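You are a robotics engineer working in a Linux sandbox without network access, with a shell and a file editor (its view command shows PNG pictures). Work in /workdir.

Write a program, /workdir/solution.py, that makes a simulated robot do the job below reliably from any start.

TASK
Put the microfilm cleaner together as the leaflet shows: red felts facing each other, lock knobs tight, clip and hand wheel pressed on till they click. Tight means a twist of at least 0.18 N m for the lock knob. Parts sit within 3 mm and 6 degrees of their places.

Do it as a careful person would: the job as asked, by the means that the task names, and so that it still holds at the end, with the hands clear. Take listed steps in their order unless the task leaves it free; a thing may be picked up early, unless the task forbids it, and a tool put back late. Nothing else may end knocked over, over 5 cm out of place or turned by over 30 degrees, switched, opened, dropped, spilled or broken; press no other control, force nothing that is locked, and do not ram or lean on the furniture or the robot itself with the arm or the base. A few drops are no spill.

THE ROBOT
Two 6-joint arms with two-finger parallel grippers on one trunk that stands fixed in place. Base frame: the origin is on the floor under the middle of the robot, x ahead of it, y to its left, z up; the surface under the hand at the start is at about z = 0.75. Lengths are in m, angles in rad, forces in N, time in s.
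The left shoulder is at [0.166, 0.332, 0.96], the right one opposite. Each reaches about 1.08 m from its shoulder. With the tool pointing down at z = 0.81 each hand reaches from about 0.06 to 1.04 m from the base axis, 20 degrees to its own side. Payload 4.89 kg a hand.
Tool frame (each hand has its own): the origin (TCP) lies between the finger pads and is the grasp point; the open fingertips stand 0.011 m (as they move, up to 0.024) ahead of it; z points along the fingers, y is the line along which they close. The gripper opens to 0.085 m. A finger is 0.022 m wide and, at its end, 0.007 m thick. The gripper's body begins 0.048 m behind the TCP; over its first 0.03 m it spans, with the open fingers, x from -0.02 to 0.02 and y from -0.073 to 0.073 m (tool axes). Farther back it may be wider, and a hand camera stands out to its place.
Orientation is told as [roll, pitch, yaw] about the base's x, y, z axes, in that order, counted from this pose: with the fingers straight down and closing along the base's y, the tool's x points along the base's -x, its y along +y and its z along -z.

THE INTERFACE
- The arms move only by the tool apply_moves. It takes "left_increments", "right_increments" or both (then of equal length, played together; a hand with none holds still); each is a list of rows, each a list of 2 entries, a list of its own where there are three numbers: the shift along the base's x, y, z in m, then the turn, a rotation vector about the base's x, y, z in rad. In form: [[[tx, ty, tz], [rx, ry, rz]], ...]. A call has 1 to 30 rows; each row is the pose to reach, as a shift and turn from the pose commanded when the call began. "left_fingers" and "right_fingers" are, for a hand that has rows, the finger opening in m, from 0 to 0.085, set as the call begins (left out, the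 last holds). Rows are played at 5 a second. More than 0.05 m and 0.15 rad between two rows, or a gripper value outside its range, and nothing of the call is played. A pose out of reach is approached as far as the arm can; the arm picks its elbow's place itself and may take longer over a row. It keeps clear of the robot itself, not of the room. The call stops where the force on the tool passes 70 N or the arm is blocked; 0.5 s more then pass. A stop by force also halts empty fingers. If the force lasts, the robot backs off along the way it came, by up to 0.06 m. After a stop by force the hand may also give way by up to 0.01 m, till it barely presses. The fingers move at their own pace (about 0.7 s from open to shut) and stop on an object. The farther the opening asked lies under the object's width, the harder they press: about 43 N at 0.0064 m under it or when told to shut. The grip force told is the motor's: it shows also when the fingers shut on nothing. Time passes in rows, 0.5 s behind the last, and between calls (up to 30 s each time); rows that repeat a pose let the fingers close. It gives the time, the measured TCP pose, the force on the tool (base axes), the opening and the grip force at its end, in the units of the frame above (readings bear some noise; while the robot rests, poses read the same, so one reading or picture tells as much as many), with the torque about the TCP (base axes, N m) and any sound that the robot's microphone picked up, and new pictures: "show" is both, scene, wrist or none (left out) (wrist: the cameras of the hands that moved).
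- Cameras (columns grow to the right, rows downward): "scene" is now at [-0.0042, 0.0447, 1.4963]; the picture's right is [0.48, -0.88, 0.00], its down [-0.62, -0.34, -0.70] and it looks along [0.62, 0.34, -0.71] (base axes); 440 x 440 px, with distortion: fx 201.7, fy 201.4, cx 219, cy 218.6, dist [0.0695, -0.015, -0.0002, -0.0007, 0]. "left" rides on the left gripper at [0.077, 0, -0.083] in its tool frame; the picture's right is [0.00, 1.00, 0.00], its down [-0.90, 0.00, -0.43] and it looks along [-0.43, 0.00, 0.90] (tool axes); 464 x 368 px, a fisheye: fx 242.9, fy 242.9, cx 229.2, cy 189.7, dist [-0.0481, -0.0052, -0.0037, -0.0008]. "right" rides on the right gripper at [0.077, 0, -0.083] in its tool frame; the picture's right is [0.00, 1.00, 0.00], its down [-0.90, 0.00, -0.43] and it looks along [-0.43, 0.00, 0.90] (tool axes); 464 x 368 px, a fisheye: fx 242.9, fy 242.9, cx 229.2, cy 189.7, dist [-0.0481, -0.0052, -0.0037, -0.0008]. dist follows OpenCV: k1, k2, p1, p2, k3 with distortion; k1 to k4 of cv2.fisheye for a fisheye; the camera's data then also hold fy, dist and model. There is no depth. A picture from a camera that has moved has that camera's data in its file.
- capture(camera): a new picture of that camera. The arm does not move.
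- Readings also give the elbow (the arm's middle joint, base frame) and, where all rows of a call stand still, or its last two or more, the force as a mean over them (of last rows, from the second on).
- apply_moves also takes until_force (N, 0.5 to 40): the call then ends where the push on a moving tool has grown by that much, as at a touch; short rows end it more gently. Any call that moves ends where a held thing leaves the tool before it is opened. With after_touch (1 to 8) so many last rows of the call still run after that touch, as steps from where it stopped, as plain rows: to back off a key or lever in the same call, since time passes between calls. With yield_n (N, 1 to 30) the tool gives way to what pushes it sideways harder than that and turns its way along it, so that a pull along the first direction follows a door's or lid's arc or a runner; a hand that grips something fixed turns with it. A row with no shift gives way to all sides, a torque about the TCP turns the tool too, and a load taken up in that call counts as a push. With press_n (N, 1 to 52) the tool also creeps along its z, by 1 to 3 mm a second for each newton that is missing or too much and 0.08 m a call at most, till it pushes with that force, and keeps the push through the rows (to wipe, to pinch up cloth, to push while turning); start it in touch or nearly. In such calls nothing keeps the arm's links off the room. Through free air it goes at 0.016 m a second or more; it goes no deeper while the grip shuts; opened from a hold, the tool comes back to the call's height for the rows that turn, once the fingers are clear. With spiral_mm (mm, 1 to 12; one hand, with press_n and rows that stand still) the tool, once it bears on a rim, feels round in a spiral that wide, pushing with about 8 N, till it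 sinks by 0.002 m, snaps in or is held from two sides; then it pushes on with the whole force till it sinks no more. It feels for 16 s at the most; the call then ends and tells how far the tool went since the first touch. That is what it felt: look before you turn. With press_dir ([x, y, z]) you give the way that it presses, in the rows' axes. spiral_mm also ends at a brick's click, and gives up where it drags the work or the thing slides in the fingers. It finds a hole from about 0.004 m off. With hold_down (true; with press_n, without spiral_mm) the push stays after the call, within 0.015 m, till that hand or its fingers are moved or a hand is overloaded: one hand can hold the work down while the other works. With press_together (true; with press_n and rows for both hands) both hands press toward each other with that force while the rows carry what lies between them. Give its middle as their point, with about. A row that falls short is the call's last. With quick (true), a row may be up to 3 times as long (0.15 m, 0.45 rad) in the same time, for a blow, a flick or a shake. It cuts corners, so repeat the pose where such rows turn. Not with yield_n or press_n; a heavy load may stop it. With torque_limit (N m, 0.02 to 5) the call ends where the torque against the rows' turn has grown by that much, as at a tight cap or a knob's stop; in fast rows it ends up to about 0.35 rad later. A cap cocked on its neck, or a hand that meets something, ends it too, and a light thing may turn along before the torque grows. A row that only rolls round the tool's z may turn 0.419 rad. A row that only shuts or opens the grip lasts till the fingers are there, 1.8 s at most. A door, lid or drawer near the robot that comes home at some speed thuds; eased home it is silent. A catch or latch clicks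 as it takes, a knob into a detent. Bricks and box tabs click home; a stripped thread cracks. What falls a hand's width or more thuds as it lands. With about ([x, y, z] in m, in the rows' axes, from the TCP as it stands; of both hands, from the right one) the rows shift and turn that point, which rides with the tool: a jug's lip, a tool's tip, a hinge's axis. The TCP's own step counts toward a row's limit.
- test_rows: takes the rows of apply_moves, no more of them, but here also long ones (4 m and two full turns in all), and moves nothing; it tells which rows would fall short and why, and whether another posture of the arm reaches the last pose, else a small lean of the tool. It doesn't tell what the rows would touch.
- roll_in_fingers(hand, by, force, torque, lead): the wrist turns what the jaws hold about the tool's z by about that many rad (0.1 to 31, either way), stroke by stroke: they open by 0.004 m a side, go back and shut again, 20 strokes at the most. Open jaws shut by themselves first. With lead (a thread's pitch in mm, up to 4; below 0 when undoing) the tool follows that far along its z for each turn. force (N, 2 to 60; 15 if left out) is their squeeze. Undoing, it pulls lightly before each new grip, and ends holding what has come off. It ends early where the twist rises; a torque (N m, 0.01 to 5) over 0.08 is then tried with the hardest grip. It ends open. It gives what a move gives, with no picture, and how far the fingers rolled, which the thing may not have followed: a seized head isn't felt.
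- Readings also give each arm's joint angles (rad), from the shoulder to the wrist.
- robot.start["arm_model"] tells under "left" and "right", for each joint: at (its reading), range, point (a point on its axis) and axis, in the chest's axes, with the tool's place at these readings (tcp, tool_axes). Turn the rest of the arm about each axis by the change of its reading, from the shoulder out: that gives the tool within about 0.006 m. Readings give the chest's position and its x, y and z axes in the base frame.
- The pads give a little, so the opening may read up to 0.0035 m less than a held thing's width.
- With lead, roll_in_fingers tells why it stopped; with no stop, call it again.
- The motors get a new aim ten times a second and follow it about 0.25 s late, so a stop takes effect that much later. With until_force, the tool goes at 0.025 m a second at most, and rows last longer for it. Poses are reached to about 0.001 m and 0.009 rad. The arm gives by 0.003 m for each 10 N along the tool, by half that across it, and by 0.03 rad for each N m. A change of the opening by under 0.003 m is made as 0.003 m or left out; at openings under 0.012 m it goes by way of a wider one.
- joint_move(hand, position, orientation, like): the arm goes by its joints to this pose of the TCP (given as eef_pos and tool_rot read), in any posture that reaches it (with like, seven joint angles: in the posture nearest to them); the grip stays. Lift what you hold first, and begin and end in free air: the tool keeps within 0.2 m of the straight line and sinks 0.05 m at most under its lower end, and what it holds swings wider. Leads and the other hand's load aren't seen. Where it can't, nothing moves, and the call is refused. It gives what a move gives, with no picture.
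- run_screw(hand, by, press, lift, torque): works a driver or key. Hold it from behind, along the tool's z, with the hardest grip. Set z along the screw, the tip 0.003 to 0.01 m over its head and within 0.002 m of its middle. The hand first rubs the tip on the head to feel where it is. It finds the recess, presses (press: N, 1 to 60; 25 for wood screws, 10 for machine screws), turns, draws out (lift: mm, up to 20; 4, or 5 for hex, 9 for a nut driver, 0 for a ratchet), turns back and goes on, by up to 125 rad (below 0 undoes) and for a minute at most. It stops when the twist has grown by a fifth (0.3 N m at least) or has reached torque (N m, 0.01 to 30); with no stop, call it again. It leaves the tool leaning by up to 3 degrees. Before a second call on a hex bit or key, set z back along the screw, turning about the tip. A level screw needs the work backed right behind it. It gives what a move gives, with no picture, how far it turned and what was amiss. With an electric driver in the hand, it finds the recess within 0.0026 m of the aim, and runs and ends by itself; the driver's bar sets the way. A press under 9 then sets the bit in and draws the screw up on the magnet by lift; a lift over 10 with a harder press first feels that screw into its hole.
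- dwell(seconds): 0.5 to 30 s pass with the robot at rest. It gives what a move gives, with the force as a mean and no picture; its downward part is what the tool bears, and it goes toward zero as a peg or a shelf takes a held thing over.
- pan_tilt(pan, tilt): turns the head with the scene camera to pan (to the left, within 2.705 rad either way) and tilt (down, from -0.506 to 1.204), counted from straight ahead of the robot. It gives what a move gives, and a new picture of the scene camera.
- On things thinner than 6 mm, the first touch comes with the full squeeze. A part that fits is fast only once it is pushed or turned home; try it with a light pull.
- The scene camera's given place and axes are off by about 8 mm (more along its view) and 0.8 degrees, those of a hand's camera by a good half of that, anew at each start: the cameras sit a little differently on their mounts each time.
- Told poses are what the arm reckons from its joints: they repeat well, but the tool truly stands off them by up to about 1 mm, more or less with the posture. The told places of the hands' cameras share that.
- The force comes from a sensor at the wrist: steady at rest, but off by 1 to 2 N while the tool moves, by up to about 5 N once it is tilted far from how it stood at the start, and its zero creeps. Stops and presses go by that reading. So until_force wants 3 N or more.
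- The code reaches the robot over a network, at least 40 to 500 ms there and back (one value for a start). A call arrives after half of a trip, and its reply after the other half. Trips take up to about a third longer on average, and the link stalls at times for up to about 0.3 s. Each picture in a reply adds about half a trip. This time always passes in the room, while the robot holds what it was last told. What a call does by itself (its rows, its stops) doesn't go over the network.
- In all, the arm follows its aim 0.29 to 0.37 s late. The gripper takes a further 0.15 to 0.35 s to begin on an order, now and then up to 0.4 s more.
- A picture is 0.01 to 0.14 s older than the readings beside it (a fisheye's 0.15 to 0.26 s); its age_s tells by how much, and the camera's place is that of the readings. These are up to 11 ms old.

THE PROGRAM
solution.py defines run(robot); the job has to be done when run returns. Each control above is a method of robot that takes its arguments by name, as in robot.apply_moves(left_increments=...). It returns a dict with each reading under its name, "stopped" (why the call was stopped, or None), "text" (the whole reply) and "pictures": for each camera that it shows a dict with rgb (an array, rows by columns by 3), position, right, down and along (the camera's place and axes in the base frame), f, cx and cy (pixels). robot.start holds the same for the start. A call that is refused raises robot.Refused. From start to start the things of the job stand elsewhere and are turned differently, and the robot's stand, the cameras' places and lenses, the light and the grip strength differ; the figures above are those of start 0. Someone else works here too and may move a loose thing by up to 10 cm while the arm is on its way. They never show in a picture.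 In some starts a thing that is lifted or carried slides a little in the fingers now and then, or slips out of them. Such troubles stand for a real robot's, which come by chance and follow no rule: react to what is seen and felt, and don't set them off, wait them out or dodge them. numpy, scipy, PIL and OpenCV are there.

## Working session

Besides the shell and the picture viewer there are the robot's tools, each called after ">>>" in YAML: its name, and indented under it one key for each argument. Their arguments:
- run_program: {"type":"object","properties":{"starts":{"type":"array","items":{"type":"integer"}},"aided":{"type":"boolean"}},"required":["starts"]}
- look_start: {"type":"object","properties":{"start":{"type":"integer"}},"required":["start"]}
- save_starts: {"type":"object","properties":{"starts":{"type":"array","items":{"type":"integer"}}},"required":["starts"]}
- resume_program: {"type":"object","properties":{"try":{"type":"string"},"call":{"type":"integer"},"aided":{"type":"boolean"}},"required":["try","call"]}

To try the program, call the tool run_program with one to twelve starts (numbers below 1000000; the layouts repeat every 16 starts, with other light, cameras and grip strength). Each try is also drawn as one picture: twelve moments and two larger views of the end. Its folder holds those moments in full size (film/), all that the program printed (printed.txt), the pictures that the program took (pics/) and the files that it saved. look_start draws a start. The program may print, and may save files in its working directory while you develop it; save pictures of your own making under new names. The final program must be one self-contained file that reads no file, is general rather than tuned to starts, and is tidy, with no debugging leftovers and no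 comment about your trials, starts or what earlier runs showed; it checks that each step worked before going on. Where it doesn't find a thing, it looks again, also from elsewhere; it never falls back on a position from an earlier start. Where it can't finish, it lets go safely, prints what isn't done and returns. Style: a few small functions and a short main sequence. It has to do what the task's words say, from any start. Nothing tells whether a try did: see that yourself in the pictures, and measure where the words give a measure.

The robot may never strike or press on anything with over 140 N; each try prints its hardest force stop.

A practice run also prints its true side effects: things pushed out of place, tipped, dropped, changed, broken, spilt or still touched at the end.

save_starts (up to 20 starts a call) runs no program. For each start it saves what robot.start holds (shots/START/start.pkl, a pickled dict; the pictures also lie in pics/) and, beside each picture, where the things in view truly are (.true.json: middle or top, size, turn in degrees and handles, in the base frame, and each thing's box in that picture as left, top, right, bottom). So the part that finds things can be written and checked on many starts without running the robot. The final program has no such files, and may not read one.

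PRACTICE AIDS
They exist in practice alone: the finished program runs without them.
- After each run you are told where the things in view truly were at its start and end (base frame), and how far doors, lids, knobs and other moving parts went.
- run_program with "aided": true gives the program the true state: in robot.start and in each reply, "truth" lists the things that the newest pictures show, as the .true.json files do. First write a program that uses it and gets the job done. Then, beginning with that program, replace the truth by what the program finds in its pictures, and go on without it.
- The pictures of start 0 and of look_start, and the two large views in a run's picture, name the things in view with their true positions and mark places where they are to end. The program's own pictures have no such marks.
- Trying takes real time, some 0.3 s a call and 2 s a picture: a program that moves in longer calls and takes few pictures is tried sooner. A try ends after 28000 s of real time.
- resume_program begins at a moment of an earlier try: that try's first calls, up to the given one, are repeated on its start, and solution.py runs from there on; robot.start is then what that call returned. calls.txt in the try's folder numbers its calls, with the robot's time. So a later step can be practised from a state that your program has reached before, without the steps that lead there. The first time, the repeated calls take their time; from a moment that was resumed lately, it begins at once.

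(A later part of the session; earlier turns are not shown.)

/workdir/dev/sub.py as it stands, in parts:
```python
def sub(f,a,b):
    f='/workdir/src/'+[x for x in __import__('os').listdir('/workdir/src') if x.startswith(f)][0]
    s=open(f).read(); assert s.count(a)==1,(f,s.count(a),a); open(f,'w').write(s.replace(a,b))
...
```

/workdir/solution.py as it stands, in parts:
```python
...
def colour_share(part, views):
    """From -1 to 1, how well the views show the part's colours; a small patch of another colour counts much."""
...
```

```bash
cd /workdir; cat src/f_find.py src/g_look.py
```

```text
# ---------------------------------------------------------------- finding parts

# each material in shade and in light, and how far its tint may stray from that line
COLOURS = {
    'table': ((52, 37, 31), (112, 90, 80), 0.035), 'deck': ((70, 92, 86), (150, 172, 164), 0.04),
    'grey': ((66, 63, 57), (245, 244, 239), 0.057), 'dark': ((26, 24, 24), (24, 9, 5), 0.12),
    'yellow': ((123, 92, 16), (245, 237, 155), 0.08), 'brass': ((105, 89, 57), (240, 230, 185), 0.055),
    'orange': ((150, 80, 30), (252, 195, 129), 0.09), 'red': ((90, 12, 10), (201, 140, 138), 0.09),
    'blue': ((8, 32, 80), (135, 182, 237), 0.14),
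}
LARGEST_FIRST = ['film platter', 'hand wheel', 'empty core', 'pad clip', 'dust roller', 'lock knob', 'film roll',
                 'felt pad block', 'guide roller']


def tint(rgb):
    return np.log(np.float32(rgb) + 8) @ np.float32([[1, 0, 0.067], [-1, 1, 0.067], [0, -1, 0.067]])


@lru_cache(8)
def colour_votes(view):
    """For each material and pixel, from -1 (it is another) to 1 (it is this one)."""
    tints, costs = tint(blur(view.balanced, 0.7)), []
    for shade, light, width in COLOURS.values():
        offset, line = tints - tint(shade), tint(light) - tint(shade)
        offset -= (offset @ line / (line @ line)).clip(0, 1)[..., None] * line
        costs.append(1.25 * np.log1p((offset ** 2).sum(-1) / width ** 2) + np.log(width))
    best, second = np.sort(costs, 0)[:2]
    floors = np.array([-0.1 if name == 'dark' else -1 for name in COLOURS])[:, None, None]
    return (np.where(costs == best, second, best) - costs).clip(floors, 1).astype(np.float32) * view.clear


def table_top(bench, view, deck=DECK):
    """One at the pixels that show the table and what stands on it, but for the leaflet and these solids of the deck."""
    mask, width = np.zeros_like(view.clear), (inverse(bench.deck) @ bench.divider)[0, 3] / MM + 400
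    view.paint(mask, bench.divider, [box(width, 1360, -31, -30, x=-width / 2)], 1)
    view.paint(mask, bench.leaflet, [box(297, 420, -1, 0, x=148.5)])
    view.paint(mask, bench.leaflet @ inverse(LEAFLET_SLOPE), [box(220, 420, -1, 0, x=110)])
    view.paint(mask, bench.deck, deck)
    return mask


def look(bench):
    view = bench.hand.look()
    view.table = view.clear * table_top(bench, view)
    return view


def evidence(bench, view, deck=DECK, known=()):
    """The view's colour votes, wiped off the table and on these solids of the deck.

    Where a known part shows, only votes for other colours than its own are kept: something may stand before it.
    """
    votes = colour_votes(view) * cv2.erode(table_top(bench, view, deck), np.ones((5, 5)))
    for part in [*bench.fitted, *known]:
        for s in part.kind.solids:
            mask = np.zeros_like(view.clear)
            view.paint(mask, part.T, [s], 1)
            covered = cv2.dilate(mask, np.ones((5, 5))) > 0
            votes[:, covered] = votes[:, covered].clip(0) * [[name != s.colour] for name in COLOURS]
    return votes


@lru_cache(None)
def surface(name):
    """Points spread over a part's outside: their places, normals, areas and materials.

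    What lies off its middle, and so tells which way it faces, counts threefold.
    """
    kind, rows = KINDS[name], []
    for s in kind.solids:
        (a, b, c), colour = s.half * (1.7 if s.centre[0] > 5 * MM else 1), list(COLOURS).index(s.colour)
        counts = np.clip(s.half / (2.5 * MM), [4, 4, 1], [10, 10, 5]).round()
        xs, ys, zs = ((np.arange(n) + 0.5) / n * 2 - 1 for n in counts)
        rows += [(s.centre + s.half * [x, y, end], [0, 0, end], 4 * a * b / len(xs) / len(ys), colour)
                 for x, y, end in product(xs, ys, (-1, 1)) if not s.round or np.hypot(x, y) < 0.97]
        rows += [(p, normal, (PI * a / 4 if s.round else abs(normal @ [b, a, 0])) * c / len(zs), colour)
                 for z in zs for p, normal in zip(*rim(s, s.centre[2] + z * s.half[2], 16))]
    points, normals, areas, colours = (np.array(column) for column in zip(*rows))
    outside = (distance(kind.solids, points + normals * 0.3 * MM) > 0) & (distance(kind.holes, points) > 0.1 * MM)
    return points[outside], normals[outside], areas[outside], colours[outside]


def colour_areas(name, poses, views, votes):
    """For each pose and point of the part's outside, the area that shows: in its own colour, or negative if not."""
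    points, normals, areas, colours = surface(name)
    axes = poses[:, :3, :3].transpose(0, 2, 1)
    points, normals, shown = points @ axes + poses[:, None, :3, 3], normals @ axes, 0
    for view, vote in zip(views, votes):
        facing = (normals * unit(view.place - points)).sum(-1).clip(0) * areas
        pixels = view.project(points).round().astype(int).clip(0, np.array(vote.shape[:0:-1]) - 1)
        shown = shown + facing * vote[colours, pixels[..., 1], pixels[..., 0]] / len(views)
    return shown


def colour_share(part, views):
    """From -1 to 1, how well the views show the part's colours; a small patch of another colour counts much."""
    votes = [colour_votes(view) for view in views]
    seen = [np.broadcast_to(view.clear, vote.shape) for view, vote in zip(views, votes)]
    own, whole = (np.bincount(surface(part.name)[3], colour_areas(part.name, part.T[None], views, images)[0])
                  for images in (votes, seen))
    weights = whole ** 0.3
    return weights @ (own / (whole + 1e-9)) / (weights.sum() + 1e-9)


def hot_spots(bench, part, views, votes, heights):
    """The places where most of the part's colours show in all the views, the clearest first."""
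    spots = apply(bench.deck, grid(np.arange(-0.4, 0.4, 0.006), np.arange(-0.68, 0.68, 0.006), heights - DECK_HEIGHT))
    spots = spots[unit(views[0].place - spots)[:, 2] > 0.65]
    colours, size = np.unique(surface(part.name)[3]), min(part.radius, 0.025)
    heat = np.mean([sample(blur(vote[colours].max(0).clip(0), 120 * size / (view.place[2] - TABLE_Z)),
                           view.project(spots)) for view, vote in zip(views, votes)], 0)
    for _ in range(5):
        if heat.max() > 0.15:
            spot = spots[heat.argmax()]
            heat[np.linalg.norm((spots - spot)[:, :2], axis=1) < part.radius + 0.02] = 0
            yield spot


def attitudes(kind, tumbled):
    """Ways in which a part may stand, or with tumbled also lie."""
    spins = np.arange(0, 2 * PI / kind.symmetry, PI / 4) if kind.symmetry else [0]
    tips = np.arange(1, 4 if kind.reversible else 7) * PI / 6 if tumbled else []
    return np.array([pose(yaw=spin + turn) for spin in spins for turn in (0, PI / 8)]
                    + [pose(yaw=turn, pitch=tip) @ pose(yaw=spin)
                       for tip, spin, turn in product(tips, spins, np.arange(0, 2 * PI, PI / 6))])


def place_by_colour(part, spot, views, votes, tumbled):
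    """Poses near the spot in which the part's colours fill the views, the best first, and the area that this shows."""
    def area(poses):
        return colour_areas(part.name, poses @ to_foot, views, votes).sum(1)

    def best_of_each(groups):
        nearness = sum(1 / ((view.place - groups[..., :3, 3]) ** 2).sum(-1) for view in views)
        scores = np.array([area(poses) for poses in groups]) * nearness
        order = np.argsort(-scores.max(1))[:40]
        return groups[order, scores.argmax(1)[order]]

    chance, to_foot = np.random.default_rng(0), pose(z=-part.height / 2)
    steps = np.linspace(-1, 1, 3 if tumbled else 5) * max(0.6 * part.radius, 0.012)
    best = best_of_each(pose(*(spot + grid(steps, steps)).T) @ attitudes(part.kind, tumbled)[:, None])
    spread = np.array([6 * MM, 6 * MM, 6 * MM * tumbled, 0.3, 0.15 * tumbled, 0.15 * tumbled])
    for scale in np.geomspace(1, 0.2, 9 if tumbled else 4):
        nudges = chance.normal(size=(6, len(best), 13)) * spread[:, None, None] * scale * (np.arange(13) > 0)
        best = best_of_each(pose(*nudges[:3]) @ best[:, None] @ pose(0, 0, 0, *nudges[3:]))
    return best @ to_foot, area(best[:1])[0]


def place_by_edges(part, T, view):
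    """The pose level with T and near it at which the part's edges lie on the picture's."""
    slope = np.hypot(*np.gradient(blur(np.sqrt(view.rgb + 10), 1), axis=(0, 1))).max(2)
    points = edge_points(view, part.kind, T)[0]
    return best_match(view, slope * view.clear, points, np.ones(len(points)), [T], min(part.radius, 0.03), 2 * MM)[1]


def in_sight(part, view):
    return view.blocked(apply(part.T, part.hull)).mean() < 0.25


def sunk(bench, part):
    """How deep the part would lie in the table or the deck."""
    hull = apply(part.T, part.hull)
    return max(TABLE_Z - hull[:, 2].min(), -distance(DECK[:1], apply(inverse(bench.deck), hull)).min())


def best_fit(name, starts, views, spread):
    """The part that fits the views best from one of these poses, and the share of its edges that match."""
    fits = [fit(Part(name, T), views, spread) for T in starts]
    T, match = max(fits, key=lambda f: 2 * f[1] + colour_share(Part(name, f[0]), views))
    return Part(name, T, views=views), match


def shows_well(part, match):
    return match > 0.5 and match + colour_share(part, part.views) > 0.9


def sightings(bench, name, views, votes, tumbled=False):
    """The parts of this name that the views show; the votes that a clear one accounts for are wiped."""
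    model, whole = Part(name, np.eye(4)), surface(name)[2].sum()
    heights = np.arange(0.012, 0.08, 0.014) if tumbled else np.array([model.height / 2])
    for spot in hot_spots(bench, model, views, votes, heights):
        (first, *others), area = place_by_colour(model, spot, views, votes, tumbled)
        if area < whole * (0.012 if name == 'film roll' else 0.06):
            continue
        starts = [T @ pose(yaw=turn) for T in (first, place_by_edges(model, first, views[0]))
                  for turn in ((0, 0.5, 1) if name == 'film platter' else (0,))]
        part, match = best_fit(name, starts + others, views, FREE if tumbled else ON_TABLE)
        part.score = match ** 4 * max(area, 0.1 * whole) / np.linalg.norm(views[0].place - part.T[:3, 3]) ** 3
        for view, vote in zip(views, votes) if match > 0.62 else ():
            mask = np.ones_like(view.clear)
            view.paint(mask, part.T, part.kind.solids)
            vote *= cv2.erode(mask, np.ones((3, 3)))
        likely = shows_well(part, match) and sunk(bench, part) < 0.008 if tumbled else match > 0.5
        if likely and sum(in_sight(part, view) for view in views) > len(views) / 2:
            yield part


def gone(part, view):
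    return in_sight(part, view) and colour_share(part, [view]) < 0 and fit(part, [view], ON_TABLE)[1] < 0.4


def observe(bench, view):
    """Brings the list of loose parts up to date with the view; returns those that it shows afresh."""
    votes = [evidence(bench, view)]
    bench.loose = [part for part in bench.loose if not gone(part, view)]
    for name in LARGEST_FIRST:
        for part in sightings(bench, name, [view], votes):
            rivals = [other for other in bench.loose if other.overlaps(part)]
            if all(other.score < part.score for other in rivals):
                bench.loose = [other for other in bench.loose if other not in rivals] + [part]
    return [part for part in bench.loose if view in part.views]


def unhidden(bench, part, view):
    """The view without the pixels at which the parts of other steps stand before this part."""
    view, reach = copy(view), np.linalg.norm(view.place - part.middle())
    view.clear = view.clear.copy()
    for other in bench.trail.values():
        if other.step is not part.step and np.linalg.norm(view.place - other.middle()) < reach - 0.005:
            view.paint(view.clear, other.T, other.kind.solids)
    return view


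def find_in_place(bench, step, views):
    """The step's part if the views show it on its pin or in its slot, however it is turned there."""
    least = 0.33 if bench.hand.fast else 0.48       # a part that was felt to be fast need not show so well
    seat, best, top = bench.deck @ step.seat, None, 3 * least
    model = Part(step.name, seat, step=step)
    views = [unhidden(bench, model, view) for view in views if in_sight(model, view)]
    heights, spread = ({0, step.rest}, ON_PIN) if len(views) > 1 else ({0}, ON_TABLE)
    yaws = np.arange(0, 2 * PI, PI / 12) if step.name == 'hand wheel' else [0]
    for z, yaw in product(heights, yaws) if views else ():
        T, match = fit(Part(step.name, seat @ pose(z=z, yaw=yaw)), views, spread)
        part = Part(step.name, T, step=step)
        score = 2 * match + colour_share(part, views)
        if match > least and score > top and apart(T, seat) < step.rest + 0.004:
            best, top, part.views = part, score, views
    return best


def settle(part, last):
    """Tidies the measured pose of a part that may have fallen; its top lies as before, or away from where it was."""
    T, lead = part.T, last.T[:2, 2] + (part.middle() - last.middle())[:2]
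    if part.kind.reversible and (T[2, 2] if abs(T[2, 2]) > 0.5 else T[:2, 2] @ lead) < 0:
        T = part.flipped(T)
    if tilt_of(T) < 0.1:
        T = pose(*T[:3, 3], yaw_of(T))
    elif not part.kind.symmetry:
        T = T @ pose(yaw=np.arctan2(T[2, 1], T[2, 0]))
    for level in (TABLE_Z, TABLE_Z + DECK_HEIGHT):
        if apart(T, part.resting(T, level)) < 2.5 * MM:
            T = part.resting(T, level)
    part.T = T


def check_bore(knob):
    """Turns a knob's measured pose end for end if its dark bore shows at the wrong end."""
    middle, ring, vote = grid(*[np.linspace(-3, 3, 5) * MM] * 2), outline(disc(18, 0, 0), 1, 12), 0
    for view, (end, sign) in product(knob.views, ((knob.T @ pose(roll=PI), -1), (knob.T @ pose(z=knob.height), 1))):
        if end[:3, 2] @ unit(view.place - end[:3, 3]) > 0.4 and not view.blocked(apply(end, ring)).any():
            inner, outer = (sample(view.rgb[..., 0], view.project(apply(end, points))) for points in (middle, ring))
            vote += sign * (0.65 - inner.min() / (np.median(outer) + 1))
    if vote > 0:
        knob.T = fit(Part(knob.name, knob.flipped(knob.T)), knob.views, ON_PIN)[0]


def still_there(part, views):
    """Whether several views show the part as it was last seen; refines its pose."""
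    seen, match = best_fit(part.name, [part.T], views, ON_TABLE)
    if not shows_well(seen, match):
        return False
    part.T, part.views = seen.T, seen.views
    return True


def observe_closely(bench, step, views):
    """The loose parts for the step that several views of a spot show, however they lie."""
    last = bench.trail.get(step.words)
    near = [part for part in bench.loose if part is not last and sum(in_sight(part, view) for view in views) > 1]
    sure, fresh = [part for part in near if still_there(part, views)], []
    votes = [evidence(bench, view, DECK[1:], sure) for view in views]
    for part in sorted(sightings(bench, step.name, views, votes, True), key=lambda part: -part.score):
        if all(np.linalg.norm(part.middle() - other.middle()) > min(part.radius, 0.03) for other in sure + fresh):
            settle(part, last or part)
            fresh.append(part)
    kept = [part for part in bench.loose if part in sure or part is not last and not any(map(part.overlaps, fresh))]
    bench.loose = kept + fresh
    return [part for part in sure + fresh if part.name == step.name]


# ---------------------------------------------------------------- looking round

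def camera_at(x, y, z, yaw=0.0, lean=0.0):
    return pose(x, y, z, yaw, -lean) @ pose(*-CAMERA)


def measure_deck(bench, deck):
    """Measures from all round where the deck stands and how the camera truly sits on the hand; tells if it could."""
    hand, views = bench.hand, []
    for place in [(-0.06, 0, 0.34), (-0.05, 0.11, 0.2), (-0.02, 0.17, 0.21, -1.5, 0.4), (-0.02, -0.02, 0.2, -1.5),
                  (-0.19, 0, 0.19, 0, 0.4), (-0.05, -0.11, 0.2), (-0.02, -0.17, 0.21, 1.5, 0.4), (-0.02, 0.02, 0.2, 1.5)]:
        hand.follow([deck @ camera_at(*place)], OPEN)
        views.append(hand.look().remount(np.zeros(6)))
        if len(views) == 1:
            deck = path_match(views[0], [deck @ pose(yaw=turn) for turn in np.radians(range(-4, 5))])
    hand.follow([deck @ camera_at(-0.1, 0, 0.33)])
    mount, deck, share = calibrate(views, deck)
    if share > 0.25:
        for part in bench.fitted:
            part.T = deck @ inverse(bench.deck) @ part.T
        hand.mount, bench.deck, bench.leaflet = mount, deck, find_leaflet(views[0], deck)
    return share > 0.25


def find_deck(bench):
    hand = bench.hand
    for lookout in [hand.aim] + [camera_at(0.45, y, 1.2) for y in (0.4, 0.1, 0.7)]:
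        hand.follow([lookout])
        score, deck = spot_deck(hand.look())
        if score > 0.2:
            hand.follow([deck @ camera_at(-0.06, 0, 0.34)])
            score, deck = spot_deck(hand.look())
        if score > 0.6 and measure_deck(bench, deck):
            bench.divider = bench.deck @ pose(0.45)
            return
    raise Trouble('the deck was not found')


def survey(bench):
    """Looks over the whole table."""
    views = []
    for x, y, lean in [(-0.02, -0.38, 0.2), (-0.18, -0.38, 0), (-0.24, -0.22, -0.4), (-0.2, 0, 0),
                       (-0.24, 0.22, -0.4), (-0.18, 0.38, 0), (-0.02, 0.38, 0.2)]:
        bench.travel(bench.deck @ camera_at(x, y, 0.33, 0, lean), OPEN)
        views.append(look(bench))
    bench.divider = find_divider([views[0], views[-1]], bench.deck)
    for view in views:
        observe(bench, view)
    return views


def viewpoints(bench, spot):
    """Three free poses from which the hand looks at the spot: from straight above if it can, then wide apart."""
    heading, poses = bench.hand.heading(pose(*spot)), []
    for lean, turn in product((0, 0.2, 0.4, 0.6, 0.8), (0, 0.6, -0.6, 1.3, -1.3)):
        heights = (pose(*spot[:2], TABLE_Z, heading + turn, -lean) @ pose(x=0.02, z=z) for z in (0.135, 0.19, 0.26))
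        poses += list(islice((T for T in heights if bench.room([T], OPEN) > BERTH + 5 * MM), 1))
    rays, nearness = np.array([unit(apply(T, CAMERA) - spot) for T in poses]), np.zeros(len(poses))
    for _ in poses[:3]:
        i = np.argmin(nearness.clip(np.cos(0.6)))
        nearness = np.maximum(nearness, rays @ rays[i])
        yield poses[i]


def inspect(bench, step, spot):
    """The step's part next to the spot: at a glance if it stands there untouched, else from three sides."""
    def off(part, spot=spot):
        return np.linalg.norm((part.middle() - spot)[:2])

    views = []
    for part in bench.loose:
        if part.name == step.name and off(part) < 0.03:
            part.score = 0      # any fresh sighting replaces it
    for T in viewpoints(bench, spot):
        bench.travel(T, OPEN)
        views.append(look(bench))
        found = [part for part in observe(bench, views[-1]) if part.name == step.name and off(part) < 0.03]
        if found and step.words not in bench.trail:
            return min(found, key=off)
    placed = find_in_place(bench, step, views)
    if placed:
        bench.loose = [part for part in bench.loose if off(part, placed.middle()) > 0.04] + [placed]
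        return placed
    found = observe_closely(bench, step, views) if views else []
    return min((part for part in found if off(part) < 0.15), key=off, default=None)


def likely_spots(bench, step):
    """Where to look for a step's part: where it was left, where it was seen, wherever its colours show."""
    def known():
        parts = [part for part in bench.loose if part.name == step.name]
        return [part.middle() for part in sorted(parts, key=lambda part: apart(part.T, bench.deck @ step.seat))]

    if step.words in bench.trail:
        yield bench.trail[step.words].middle()
    yield from known()
    views = survey(bench)
    yield from known()
    needed = Counter(later.name for later in bench.steps_left() if later.name != step.name)
    seen = Counter(part.name for part in bench.loose)
    others = [part for part in bench.loose if seen[part.name] <= needed[part.name]]
    for view in views:
        votes = [evidence(bench, view, DECK[1:], others)]
        yield from hot_spots(bench, Part(step.name, np.eye(4)), [view], votes, np.array([0.02]))


def locate(bench, step):
    """A freshly seen part for the step; after a mishap it may lie in any way."""
    visited = []
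    for spot in likely_spots(bench, step):
        if all(np.linalg.norm((spot - other)[:2]) > 0.03 for other in visited):
            visited.append(spot)
            part = inspect(bench, step, spot)
            if part:
                part.step, bench.trail[step.words] = step, part
                if part.name == 'lock knob':
                    check_bore(part)
                return part
    raise Trouble('the part was not found')
```

```bash
cd /workdir; cat src/h_take.py
```

```text
# ---------------------------------------------------------------- taking and setting down

GAP = 0.018                 # by which the jaws are wider than a part as they come down round it
FIRM_HOLD = 140 * MM ** 2   # of a part between the pads


def jaw_width(part, grasp):
    body = part.kind.solids[0]
    return round(2 * body.half[0] if body.round else np.ptp(part.hull @ unit(grasp[:3, 1] * [1, 1, 0])), 4)


def held_area(part, grasp):
    """How much of the part's side lies between the pads."""
    body, along = part.kind.solids[0], unit(np.cross(grasp[:3, 1], [0, 0, 1]))
    width, steps = 0.004 if body.round else abs(along @ body.half), np.linspace(-0.9, 0.9, 10)
    points = body.centre + grid(steps, steps)[:, :2] @ [width * along, [0, 0, body.half[2]]]
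    x, _, z = apply(inverse(grasp), points).T
    between = (np.abs(x) < 0.01) & (z > 2 * MM - tip_depth(jaw_width(part, grasp))) & (z < 0.012)
    return between.mean() * 4 * width * body.half[2]


def approach(T):
    """Poses by which the hand comes to a grasp at T: down, and where it leans, in along its fingers."""
    poised = T @ pose(z=0.025 * (tilt_of(T) > 0.1))
    return [raised(poised, 0.05), raised(poised, 0.02), poised, T]


def grasps(part, upright):
    """Poses of the hand, in the part's frame, that hold it, each with what it costs in sureness."""
    body, tumbled = part.kind.solids[0], tilt_of(part.T) > 0.5
    long = body.half[0] > 0.04
    yaws = np.arange(0, 2 * PI, PI / 6 if body.round else PI if upright or long else PI / 2)
    leans = [0] if upright else np.arange(-12, 12) * PI / 12 if tumbled else np.arange(-4, 5) * 0.15
    cants = [0] if upright or tumbled or body.round else np.arange(-2, 3) * 0.15
    shifts = [0, -0.028, 0.028] if long and not upright else [0]
    heights = [part.kind.grip_z - PAD] + [body.centre[2]] * int(tumbled)
    backs = [0] if upright else np.arange(5) * 2.5 * MM
    for yaw, lean, cant, x, z, back in product(yaws, leans, cants, shifts, heights, backs):
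        grasp = pose(x + body.centre[0] * abs(np.cos(yaw)), 0, z, yaw, -lean, cant) @ pose(z=PAD + back)
        hold = held_area(part, grasp) / FIRM_HOLD if tilt_of(part.T @ grasp) < 1.1 else 0
        if hold > 0.3:
            balls = hand_balls(jaw_width(part, grasp) + GAP)
            centres = np.array([apply(inverse(part.T) @ T, balls[:, :3]) for T in approach(part.T @ grasp)])
            if (distance(part.kind.solids, centres) - balls[:, 3]).min() > 0:
                thin_way = not body.round and abs(np.sin(yaw)) > 0.5
                yield grasp, 0.03 * max(0, 1 - hold) + 0.3 * back + 0.01 * abs(cant) + 0.2 * abs(x) + 0.006 * thin_way


def plan(bench, part, places, upright):
    """The grasp and the place that leave the hand most room; None where none is free."""
    def merit(way, shut, wide):
        T = way[-1]
        room = min(bench.room([T], shut, part), bench.room(way, wide, part))
        return min(room, 0.012) - 0.0005 * abs(bench.hand.roll(T)) - 0.005 * tilt_of(T) ** 2 if room > 0 else -np.inf

    options, best, choice = [], -np.inf, None
    for grasp, cost in grasps(part, upright):
        width, T = jaw_width(part, grasp), part.T @ grasp
        options.append((merit([raised(T, 0.03)] + approach(T), width, width + GAP) - cost, grasp, width))
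    for (taking, grasp, width), place in product(sorted(options, key=lambda option: -option[0]), places):
        if taking + 0.012 > best and tilt_of(place @ grasp) < 1.1:
            total = taking + merit([raised(place @ grasp, dz) for dz in (0.06, 0.02, 0)], width, width + 0.004)
            if total > best:
                best, choice = total, (grasp, place)
    return choice


def measure(part, view):
    """Refines the part's pose with a nearer view, if it is still there."""
    T, match = fit(part, [view], ON_TABLE)
    if match < 0.4 or apart(T, part.T) > 0.005:
        raise Trouble('the part is no longer where it was seen')
    part.views.append(view)
    stands = tilt_of(part.T) < 0.01 and part.T[2, 3] < TABLE_Z + 0.003
    part.T = fit(part, part.views, ON_TABLE if stands else FREE)[0]


def squared(part, grasp):
    """The grasp once the jaws have drawn the part into their middle and square to their pads."""
    across, pad = unit(grasp[:3, 1] * [1, 1, 0]), apply(grasp, [0, 0, -PAD])
    if not part.kind.solids[0].round:
        across = across.round()
    T = pose(*pad - across * (across @ pad))
    T[:3, :3] = Rotation.from_rotvec(np.cross(grasp[:3, 1], across)).as_matrix() @ grasp[:3, :3]
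    return T @ pose(z=PAD)


def grip(bench, part, grasp):
    """Shuts the fingers on the part."""
    hand, part.width = bench.hand, jaw_width(part, grasp)
    bench.travel(bench.above(approach(part.T @ grasp)[-2], part.width + GAP), part.width + GAP)
    measure(part, hand.look())
    *_, poised, goal = approach(part.T @ grasp)
    hand.follow([raised(poised, hand.aim[2, 3] - poised[2, 3])])
    if (hand.feel(poised) or apart(poised, goal) > MM and hand.feel(goal)) and apart(hand.aim, goal) > 0.003:
        raise Trouble('the fingers met something on their way down')
    measure(part, hand.look())
    part.grasp = squared(part, inverse(part.T) @ hand.measured())
    if abs(hand.grip(0) - part.width) > 0.0055:
        raise Trouble('the jaws did not shut on the part')


def check_hold(bench):
    if bench.hand.opening() < bench.load.width - 0.007:
        raise Trouble('the part slipped out of the fingers')


def lift(bench, part):
    hand, bench.load = bench.hand, part
    hand.fast = False
    stopped = hand.feel(bench.above(hand.aim, part.width), force=15)
    check_hold(bench)
    if stopped:
        raise Trouble('the part does not come free')


def check_load(bench):
    """Looks whether the carried part has slid down in the fingers, and allows for a small slide."""
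    check_hold(bench)
    part, view = bench.load, bench.hand.look()
    part.T = view.hand @ inverse(part.grasp)
    fits = [fit(Part(part.name, raised(part.T, -slide * MM)), [view], IN_HAND, view.hand, (2.5, 2.5, 1.5, 1.5))
            for slide in (0, 2.5, 5, 7.5)]
    T, match = max(fits, key=lambda f: f[1])
    slide = part.T[2, 3] - T[2, 3] if match > fits[0][1] + 0.12 else 0
    if match < (0.6 if slide > 2 * MM else 0.42) or slide > (1.5 if part.name == 'felt pad block' else 8) * MM:
        raise Trouble('the part has shifted in the fingers')
    part.grasp = raised(part.grasp, slide)


def let_go(bench, part):
    hand, bench.load = bench.hand, None
    opening = part.width + (0.012 if bench.room([hand.aim], part.width + 0.012, part) > 2 * MM else 0.004)
    hand.grip(opening)
    hand.follow([bench.above(hand.aim, opening)])


def free_spots(bench, part):
    """Places on the table with room all round: the nearest first, or for a fallen part the roomiest."""
    spots = apply(bench.deck, grid(np.arange(-0.25, 0.11, 0.03), np.arange(-0.45, 0.46, 0.03), [-DECK_HEIGHT]))
    room = bench.gaps(np.c_[spots + [0, 0, 0.02], np.full(len(spots), part.radius)], part)
    spans = np.linalg.norm((spots - bench.hand.base)[:, :2], axis=1)
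    costs = np.linalg.norm(spots - part.T[:3, 3], axis=1) - 4 * room.clip(max=0.11) * (tilt_of(part.T) > 1)
    return [spots[i] for i in np.argsort(costs) if room[i] > 0.05 and 0.4 < spans[i] < 0.78]


def set_down(bench, place):
    hand, part = bench.hand, bench.load
    hand.feel(raised(place @ part.grasp, -0.006), force=4)
    part.T = place
    let_go(bench, part)


def can_stand_up(bench, part, place):
    """Whether the leaning hand could come at the part from its top if it lay in this place."""
    middle, yaw = apply(place, [0, 0, part.height / 2]), np.arctan2(*place[1::-1, 2])
    T = pose(*middle, yaw, 0.7) @ pose(z=PAD + 0.01)
    return any(bench.room(approach(T @ pose(yaw=turn)), 0.05, part) > 0 for turn in (0, PI))


def ferry_plan(bench, part, seat):
    """How to stand the part up on a free spot; failing that, to lay it on its side, or to move it as it lies."""
    hand, spots = bench.hand, free_spots(bench, part)[:32:8]
    lying = pose(yaw=PI - np.arctan2(*part.T[1::-1, 2])) @ pose(*-part.T[:3, 3]) @ part.T
    on_side = [pose(pitch=-PI / 2), pose(yaw=PI, pitch=PI / 2)] if tilt_of(part.T) > 2 else []
    for attitudes in [pose(yaw=hand.roll(seat))], on_side, [lying] if tilt_of(part.T) > 1 else []:
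        places = [part.resting(pose(*spot, hand.heading(pose(*spot)) + turn) @ attitude)
                  for spot, turn, attitude in product(spots, (0, -0.9, 0.9, -1.8, 1.8), attitudes)]
        places = [T for T in places if abs(T[2, 2]) > 0.5 or can_stand_up(bench, part, T)]
        choice = plan(bench, part, places, upright=False) if places else None
        if choice:
            return choice
    return None


def drag(bench, part):
    """Slides a part that the jaws cannot get round towards the open, with the shut fingertips on its top."""
    hand, hull = bench.hand, apply(part.T, part.hull)
    top = pose(*part.middle()[:2], hull[:, 2].max() + tip_depth(0))

    def room(shift):
        return sum(bench.gaps(np.c_[hull + k * shift + [0, 0, 0.008], 0 * hull[:, 0]], part).min() for k in (0.3, 0.6, 1))

    shift = max(outline(disc(80, 0, 0), 1, 16), key=room)
    touch = max((top @ pose(yaw=yaw) for yaw in np.arange(12) * PI / 6),
                key=lambda T: min(bench.room([T, pose(*shift) @ T], 0, part), BERTH) - MM * abs(hand.roll(T)))
    if bench.room([touch, pose(*shift) @ touch], 0, part) < 0:
        raise Trouble('the part cannot be reached')
    bench.travel(bench.above(raised(touch, 0.01), 0), 0)
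    if hand.feel(raised(touch, -0.004), force=4):
        hand.move(pose(*shift) @ hand.aim, step=0.004, press_n=6)
        part.T = pose(*shift) @ part.T
    hand.follow([raised(hand.aim, 0.04)])


def ferry(bench, wanted):
    """Moves a part that the upright hand cannot take to where it can, or else a neighbour that hems it in."""
    neighbours = [part for part in bench.loose if apart(part.T, wanted.T) < 0.07 + part.radius]
    for part in sorted(neighbours, key=lambda part: apart(part.T, wanted.T)):
        choice = ferry_plan(bench, part, bench.deck @ wanted.step.seat)
        if choice:
            grip(bench, part, choice[0])
            lift(bench, part)
            bench.travel(bench.above(choice[1] @ part.grasp, part.width))
            check_hold(bench)
            return set_down(bench, choice[1])
    return drag(bench, wanted)


def put_by(bench):
    """Sets the carried part down on a free spot, the way up that it is."""
    part = bench.load
    for spot, turn in product(free_spots(bench, part), (0, 1, -1, 2, -2)):
        place = part.resting(pose(*spot, turn) @ pose(*-part.T[:3, 3]) @ part.T)
        T = raised(place @ part.grasp, 0.01)
        if abs(bench.hand.roll(T)) < 1.5 and bench.room([T], part.width + GAP) > BERTH:
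            bench.travel(bench.above(T, part.width))
            return set_down(bench, place)


def free_hand(bench):
    """After a mishap: puts down what the fingers still hold and lifts the hand clear."""
    hand, part = bench.hand, bench.load
    if part:
        part.T = hand.measured() @ inverse(part.grasp)
        if hand.grip(0) < part.width - 0.007:
            part.T = part.resting(part.T)
        elif not hand.feel(bench.above(hand.aim, part.width), force=15):
            put_by(bench)
        bench.load = None
    if hand.reply['left_grip_force'] > 3:
        hand.grip(hand.opening() + 0.008)
    hand.feel(raised(hand.aim, max(0.0, TABLE_Z + 0.13 - hand.aim[2, 3])), force=15)
```

```bash
cd /workdir; cat src/i_steps.py src/j_main.py
```

```text
# ---------------------------------------------------------------- fitting

def seats(bench, step):
    """The poses in which a part may take its place."""
    n = KINDS[step.name].symmetry or 12
    return [bench.deck @ step.seat @ pose(yaw=2 * PI * k / n) for k in range(n)]


def on_pin(bench, part):
    """Whether the part stands in its place, however it is turned there and whether or not it is fast."""
    off = inverse(bench.deck @ part.step.seat) @ part.T
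    return np.hypot(*off[:2, 3]) < 2.7 * MM and abs(off[2, 3]) < part.step.rest + 2.5 * MM and tilt_of(off) < 0.08


def at_seat(bench, part):
    n = part.kind.symmetry
    turn = wrap(n * yaw_of(inverse(bench.deck @ part.step.seat) @ part.T)) / n if n in (1, 2) else 0
    return on_pin(bench, part) and abs(turn) < 0.07


def lower(bench, seat, step):
    """Lowers the carried part on to its pin or into its slot; tells whether it went all the way."""
    hand, part = bench.hand, bench.load
    goal, felt = seat @ part.grasp, part.name == 'felt pad block'

    def home():
        check_hold(bench)
        return hand.measured()[2, 3] - goal[2, 3] - step.rest < min(0.006, max(0.0035, (step.entry - step.rest) / 2))

    if felt:    # down past the other felt at a distance, then up to its face
        off = seat @ pose(-0.004, 0, step.entry + 0.005) @ part.grasp
        hand.follow([raised(off, hand.aim[2, 3] - off[2, 3])])
        if hand.feel(off, force=4):
            return False
    hand.follow([raised(goal, hand.aim[2, 3] - goal[2, 3])])
    hand.feel(raised(goal, -0.004))
    if not home() and not felt:
        hand.play([hand.aim] * 3, press_n=8, spiral_mm=3)
        hand.feel(raised(hand.aim, goal[2, 3] - 0.004 - hand.aim[2, 3]))
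    return home()


def insert(bench, seat, step):
    """Carries the part over and sets it in; where it catches, tries again a little turned or shifted."""
    hand, part = bench.hand, bench.load
    nudges = {'film platter': [pose(yaw=turn) for turn in (0, 0.1, -0.1)],
              'felt pad block': [pose(x * MM) for x in (0, 1, 2)]}.get(part.name, [pose()] * 2)
    for nudge in nudges:
        bench.travel(bench.above(raised(seat @ part.grasp, step.entry), part.width))
        check_load(bench)
        if lower(bench, seat @ nudge, step):
            part.T, bench.load = seat, None
            return
        lift(bench, part)
    raise Trouble('the part does not go in')


def twist(hand, axis):
    """Turns the knob on in small steps with the hardest grip; tells whether it came tight."""
    slack = hand.reply['left_ft_torque'][2]
    hand.grip(0)
    for _ in range(6):
        hand.play([turned(hand.aim, axis, -0.05)] * 2)
        if hand.reply['left_ft_torque'][2] - slack > TIGHT:
            return True
    return False


def tighten(bench, part):
    """Runs the gripped knob down its stud in long strokes with a light grip, then twists it tight."""
    hand, axis, light = bench.hand, bench.deck @ part.step.seat, part.width - 3 * MM
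    lowest = axis[2, 3] + part.kind.grip_z
    hand.move(raised(hand.aim, -MM), light)
    for _ in range(14):
        angle = hand.roll(hand.aim) + ROLL_LIMIT - 0.1
        end = raised(turned(hand.aim, axis, -angle), -angle / (2 * PI) * THREAD_PITCH)
        stopped = hand.move(end, turn=0.4, torque_limit=0.15)
        hand.grip(part.width + 0.009)
        z = np.clip(hand.measured()[2, 3], lowest, lowest + part.step.rest - MM)
        hand.move(pose(*axis[:2, 3], z, hand.heading(hand.aim) + (ROLL_LIMIT - 0.1) * (not stopped)), turn=0.4)
        if stopped and twist(hand, axis):
            hand.fast = True
            return
        hand.grip(light)
    raise Trouble('the knob does not come tight')


def press_home(bench, part):
    """Presses on the part with the shut fingertips, harder step by step, till it clicks."""
    hand = bench.hand
    x, z = (-0.003, 0.019) if part.name == 'hand wheel' else (0, 0.012)
    touch = min((part.T @ pose(x, 0, z + tip_depth(0), yaw) for yaw in (0, PI)), key=lambda T: abs(hand.roll(T)))
    bench.travel(raised(touch, 0.04), 0)
    hand.feel(raised(touch, -0.003), force=5)
    while not hand.fast and hand.reply['left_force'][2] < 52 and hand.aim[2, 3] > touch[2, 3] - 0.025:
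        hand.move(raised(hand.aim, -0.003), step=0.0015)
    hand.follow([raised(touch, 0.04)])
    if not hand.fast:
        raise Trouble('the part does not click')


def bring_home(bench, part, grasp, seat):
    """Grips the part and sets it in, or turns it right where it is already in; screws a knob down."""
    hand, step = bench.hand, part.step
    already_in = step.rest and on_pin(bench, part)
    grip(bench, part, grasp)
    if part.name == 'lock knob':
        seat = seat @ pose(yaw=ROLL_LIMIT - 0.2 - hand.roll(seat @ grasp))
    if not already_in:
        lift(bench, part)
        insert(bench, seat, step)
    elif part.name == 'hand wheel':
        hand.move(turned(hand.aim, seat, 1.15 * wrap(yaw_of(seat) - yaw_of(part.T))), torque_limit=0.5)
    part.T = seat
    if part.name == 'lock knob':
        tighten(bench, part)
    let_go(bench, part)


def accept(bench, part):
    bench.loose = [other for other in bench.loose if other is not part]
    bench.fitted.append(part)
    bench.hand.fast, part.views = False, []


def doubt_felts(bench, view=None):
    """Takes up again the steps of those fitted felts that the view, if there is one, does not show."""
    for felt in [part for part in bench.fitted if part.name == 'felt pad block']:
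        if view is None or not find_in_place(bench, felt.step, [view]):
            bench.fitted.remove(felt)
            bench.loose.append(felt)


def check_seat(bench, part):
    """Looks whether the part sits in its place, and after a felt whether the other still does."""
    bench.travel(raised(bench.hand.aim, 0.02), 0.06)
    view = look(bench)
    seen = find_in_place(bench, part.step, [view])
    if not seen or not at_seat(bench, seen):
        raise Trouble('the part does not seem to sit in its place')
    accept(bench, part)
    if part.name == 'felt pad block':
        doubt_felts(bench, view)


def do_step(bench, step):
    """Takes a step on from where it stands: fits its part, or first brings it to where the hand can take it."""
    part = locate(bench, step)
    placed = at_seat(bench, part)
    if placed and (bench.hand.fast or not step.rest):
        return accept(bench, part)
    if not placed or part.name == 'lock knob':
        choice = plan(bench, part, seats(bench, step), upright=True) if tilt_of(part.T) < 0.5 else None
        if choice is None:
            return ferry(bench, part)
        bring_home(bench, part, *choice)
    if step.rest and not bench.hand.fast:
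        press_home(bench, part)
    return check_seat(bench, part)


# ---------------------------------------------------------------- main sequence

def park_right_arm(robot):
    shift = np.array([0.3, -0.5, 1.05]) - robot.start['right_eef_pos']
    n = int(np.linalg.norm(shift) / 0.04) + 1
    robot.apply_moves(right_increments=[[(shift * k / n).tolist(), [0, 0, 0]] for k in range(1, n + 1)])


def assemble(bench):
    """Works through the leaflet's steps, taking a step up again after a mishap."""
    tries, mishap = Counter(), False
    while bench.steps_left():
        step = bench.steps_left()[0]
        tries[step.words] += 1
        if tries[step.words] > MOST_TRIES:
            raise Trouble(f'the {step.words} could not be fitted')
        try:
            if mishap:
                free_hand(bench)
                mishap = False
            if tries[step.words] % 5 == 0:      # the deck may have been pushed
                bench.travel(bench.deck @ camera_at(-0.1, 0, 0.33), OPEN)
                measure_deck(bench, bench.deck)
            do_step(bench, step)
        except (Trouble, bench.hand.robot.Refused) as trouble:
            print(f'{step.words}: {trouble}')
            mishap = True
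            if step.name == 'felt pad block' and np.hypot(*(bench.hand.aim - bench.deck @ step.seat)[:2, 3]) < 0.08:
                doubt_felts(bench)


def withdraw(bench):
    """Empties the hand and takes it up, clear of the cleaner."""
    with suppress(Trouble, bench.hand.robot.Refused):
        if bench.deck is not None:
            free_hand(bench)
            bench.travel(bench.deck @ camera_at(-0.1, 0, 0.25), OPEN)


def run(robot):
    bench = Bench(Hand(robot))
    try:
        park_right_arm(robot)
        find_deck(bench)
        survey(bench)
        assemble(bench)
        print('The cleaner is put together.')
    except (Trouble, robot.Refused) as trouble:
        print(f'Stopped: {trouble}. Not done:', ', '.join(step.words for step in bench.steps_left()))
    withdraw(bench)
```

```bash
cd /workdir/dev && cat sub.py && python3 - <<'EOF'
from sub import *
sub('f_', "    return match > 0.5 and match + colour_share(part, part.views) > 0.9", "    share = colour_share(part, part.views)\n    return match > 0.5 and (match + share > 0.9 or match > 0.68 and share > 0.1)")
sub('i_', "abs(turn) < 0.07", "abs(turn) < 0.06")
EOF
cd /workdir; cat src/*.py > solution.py; python3 -m pyflakes solution.py 2>&1 | head; awk 'length>120' solution.py | wc -l; awk 'length>120 {print FILENAME": "FNR": "length}' solution.py; ls dev
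```

```text
def sub(f,a,b):
    f='/workdir/src/'+[x for x in __import__('os').listdir('/workdir/src') if x.startswith(f)][0]
    s=open(f).read(); assert s.count(a)==1,(f,s.count(a),a); open(f,'w').write(s.replace(a,b))
def cut(f,a,b,new):
    f='/workdir/src/'+[x for x in __import__('os').listdir('/workdir/src') if x.startswith(f)][0]
    s=open(f).read(); i=s.index(a); j=s.index(b,i) if b else len(s); open(f,'w').write(s[:i]+new+s[j:])
python3.13: No module named pyflakes
5
solution.py: 38: 121
solution.py: 287: 123
solution.py: 353: 121
solution.py: 973: 122
solution.py: 1265: 122
base.py
c1.py
c2.py
c3.py
cal0.py
cal010.pkl
cal3.npy
cam.py
d.py
dr.py
drop.py
e1.py
e2.py
e3.py
e4.py
e5.py
e6.py
e7.py
f1.py
f2.py
f3.py
f4.py
f5.py
fake.py
g1.py
g2.py
g3.py
g4.py
g5.py
g6.py
g7.py
h1.py
k1.py
k2.py
k3.py
k4.py
k5.py
k6.py
lays.pkl
lays.py
m1.py
m2.py
m3.py
m4.py
m5.py
m6.py
m7.py
meas.py
mk.py
p1.py
p2.py
rec.py
s1.py
s2.py
sub.py
t.py
t1.py
t2.py
truth.py
v1.py
v2.py
v3.py
v4.py
v5.py
vw.py
w1.py
x
z1.py
```

```bash
cd /workdir; cat dev/rec.py; ls runs; time python3 dev/fake.py lay 0 16 2>&1 | tail -20
```

```text
# ---------------------------------------------------------------- DEV recorder
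import pickle as _pickle, time as _time, traceback as _tb, sys as _sys
REC = []
class Recorder:
    def __init__(s, robot):
        s._r = robot; s.start = robot.start; s.Refused = robot.Refused; s.last = robot.start; s.truth = robot.start.get('truth', []); s.n = 0
    def __getattr__(s, name):
        f = getattr(s._r, name)
        def call(**kw):
            s.n += 1
            o = f(**kw)
            if name == 'capture':
                s.truth = o.get('truth', []); fr = _sys._getframe(2); fr = fr.f_back if fr.f_code.co_name == 'look' else fr; b = BENCH[0]
                REC.append(dict(tag=fr.f_code.co_name, pic=o['pictures'][kw['camera']], truth=s.truth, call=s.n,
                                loose=[(p.name, p.T.copy(), p.score) for p in b.loose], fitted=[(p.name, p.T.copy()) for p in b.fitted],
                                trail={k: (p.name, p.T.copy(), p.grasp) for k, p in b.trail.items()}, done=[p.step.words for p in b.fitted], load=b.load and (b.load.name, b.load.T.copy(), b.load.grasp),
                                state={k: v for k, v in s.last.items() if k.startswith('left') or k == 'clock'}))
            elif name != 'test_rows':
                s.last = o
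                if o.get('heard'): _log('   [heard]', o['clock'], o['heard'])
                F = np.linalg.norm(o['left_force'])
                if F > 30: _log('   [force]', o['clock'], o['left_force'], _sys._getframe(3).f_code.co_name, _sys._getframe(4).f_code.co_name)
            return o
        return call
BENCH = [None]; ROB = [None]
_out = open('log.txt', 'w'); _print = print
def _log(*a): _print(' '.join(map(str, a)).replace('np.float64', '').replace('np.', '').replace('array', ''), file=_out, flush=True)
def print(*a):
    r = ROB[0]; b = BENCH[0]
    s = ' '.join(map(str, a)).replace('the arm was stopped in', '').replace('(left hand)', '')
    _log('!!', s, 'call', r.n, 't', r.last['clock'], _uv(r.last['left_eef_pos']))
    if 'put together' not in s: _print(s[:200 if 'Not done' in s else 70])
def _uv(p): return np.round(apply(inverse(BENCH[0].deck), p) * 1e3) if BENCH[0].deck is not None else ''
def _true(part):
    ts = [t for t in ROB[0].truth if t['name'] == part.name]
    if not ts: return ''
    t = min(ts, key=lambda t: np.linalg.norm(part.middle() - t['centre'])); n = part.kind.symmetry
    H = BENCH[0].hand.measured(); dy = np.radians(t['yaw'] + 90 * part.name.startswith('felt')) - yaw_of(part.T)
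    return f" | true {np.round(H[:3,:3].T @ (t['centre'] - part.middle()) / MM, 1)} tilt {t['tilt']}/{np.degrees(tilt_of(part.T)):.0f}" + (f" dyaw {np.degrees(wrap(dy * n) / n):.1f}" if n else '')
_FIT = [0] * 4
def _wrap(name, after):
    f = globals()[name]
    def g(*a, **k):
        before = BENCH[0].load.grasp.copy() if BENCH[0] and BENCH[0].load else None
        try: o = f(*a, **k)
        except Trouble:
            if name in ('measure', 'check_load'): _log('   ', name, 'failed, match', _FIT[::-1], '#', len(REC) - 1, _true(a[0] if name == 'measure' else a[0].load))
            raise
        after(o, before, *a); return o
    globals()[name] = g
def _slide(before, b):
    D = b.load.grasp; G = inverse(before) @ D
    return '' if np.allclose(before, D) else f"SLID {np.round(apply(inverse(D), [0,0,0]) * 1e3 - apply(inverse(before), [0,0,0]) * 1e3, 1)} rot {np.round(np.degrees(Rotation.from_matrix(G[:3,:3]).as_rotvec()), 1)}"
_wrap('fit', lambda o, _, *a: (_FIT.insert(0, round(o[1], 2)), _FIT.pop()))
_wrap('inspect', lambda o, _, b, step, spot: _log(f"{step.words} t {b.hand.reply['clock']} call {ROB[0].n} #{len(REC) - 1} spot {_uv(spot)} ->", o and (f"{_uv(o.middle())} views {len(o.views)}" + _true(o)), 'loose', len(b.loose)))
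_wrap('measure', lambda o, _, p, v: _log('    measure', round(_FIT[0], 2), _true(p)))
_wrap('check_load', lambda o, before, b: _log('    load', _FIT[::-1], f'#{len(REC) - 1}', _slide(before, b), _true(b.load)))
_wrap('lower', lambda o, _, b, seat, step: _log('    lower', o, np.round((b.hand.measured() - seat @ b.load.grasp)[:3, 3] / MM - [0, 0, step.rest / MM], 1), 'call', ROB[0].n))
_wrap('twist', lambda o, _, h, ax: _log('    twist', o, h.reply['left_ft_torque'], round(h.roll(h.aim), 2)))
_wrap('find_in_place', lambda o, _, b, s, v: _log('    in place', s.words, len(v), o and (at_seat(b, o), round(colour_share(o, o.views), 2), round(fit(o, o.views, ON_TABLE)[1], 2), _true(o)), f'#{len(REC) - 1}'))
_wrap('ferry_plan', lambda o, _, b, p, s: _log('    ferry', p.name, o and (round(tilt_of(p.T @ o[0]), 2), round(tilt_of(o[1] @ o[0]), 2), _uv(o[1][:3, 3]))))
_wrap('calibrate', lambda o, _, *a: _log('calibrated', np.round(o[0] * 1e3, 1), round(o[2], 2)))
_Bench = Bench
def Bench(hand):
    BENCH[0] = _Bench(hand); return BENCH[0]
_run = run
def run(robot):
    r = ROB[0] = Recorder(robot); t0 = _time.process_time()
    try:
        _run(r)
    except Exception:
        _log(_tb.format_exc()); _print(_tb.format_exc()[-400:])
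    b = BENCH[0]; _log('END clock', r.last['clock'], 'cpu', round(_time.process_time() - t0, 1))
    _pickle.dump(dict(rec=REC, extra=dict(mount=b.hand.mount, deck=b.deck, leaflet=b.leaflet, divider=b.divider)), open('rec.pkl', 'wb'))
002_start1
003_start3
004_start3
005_start3
006_start3
007_start3
008_start3
009_start3
010_start16
010_start17
010_start18
010_start19
010_start20
010_start21
010_start22
010_start23
010_start24
010_start25
010_start26
010_start27
011_start32
011_start35
011_start40
012_start48
012_start49
012_start50
012_start51
012_start52
012_start53
012_start54
012_start55
012_start56
012_start57
012_start58
012_start59
013_start64
013_start65
013_start66
013_start67
014_start64
015_start68
015_start69
015_start70
015_start71
015_start72
015_start73
015_start74
015_start75
015_start76
015_start77
015_start78
015_start79
016_start68
020_start68
020_start72
020_start76
020_start77
021_start102
021_start111
021_start112
021_start117
021_start119
021_start120
021_start121
021_start148
021_start69
021_start70
021_start78
021_start79
022_start111
022_start112
022_start128
022_start129
022_start130
022_start131
022_start132
022_start133
022_start134
022_start135
023_start136
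023_start137
023_start138
023_start139
023_start140
023_start141
023_start142
023_start143
023_start144
023_start145
023_start146
023_start147
024_start141
025_start139
0 F:plat0.3 F:knob0.3 F:whee0.1 | hi 106 t 382 cpu 13
1  | hi 106 t 315 cpu 8
2 F:roll0.3 | hi 98 t 332 cpu 8
3 F:knob0.5 F:bloc0.5 | hi 98 t 352 cpu 11
4 F:knob0.3 F:roll0.3 | hi 106 t 356 cpu 12
5 F:bloc0.2 | hi 106 t 347 cpu 10
6 F:knob0.1 | hi 106 t 337 cpu 9
7 F:core0.2 F:knob0.3 | hi 98 t 367 cpu 11
8 F:core0.2 F:bloc0.0 F:roll0.6 F:whee0.3 | hi 98 t 402 cpu 16
9 F:bloc0.0 | hi 106 t 328 cpu 13
10  | hi 106 t 312 cpu 9
11  | hi 106 t 317 cpu 9
12 F:roll0.2 | hi 106 t 337 cpu 9
13 F:whee0.1 | hi 98 t 331 cpu 8
14 F:roll0.1 F:bloc0.2 | hi 106 t 349 cpu 14
15  | hi 98 t 314 cpu 7
real	1m26.211s
user	2m46.165s
sys	0m0.822s
```

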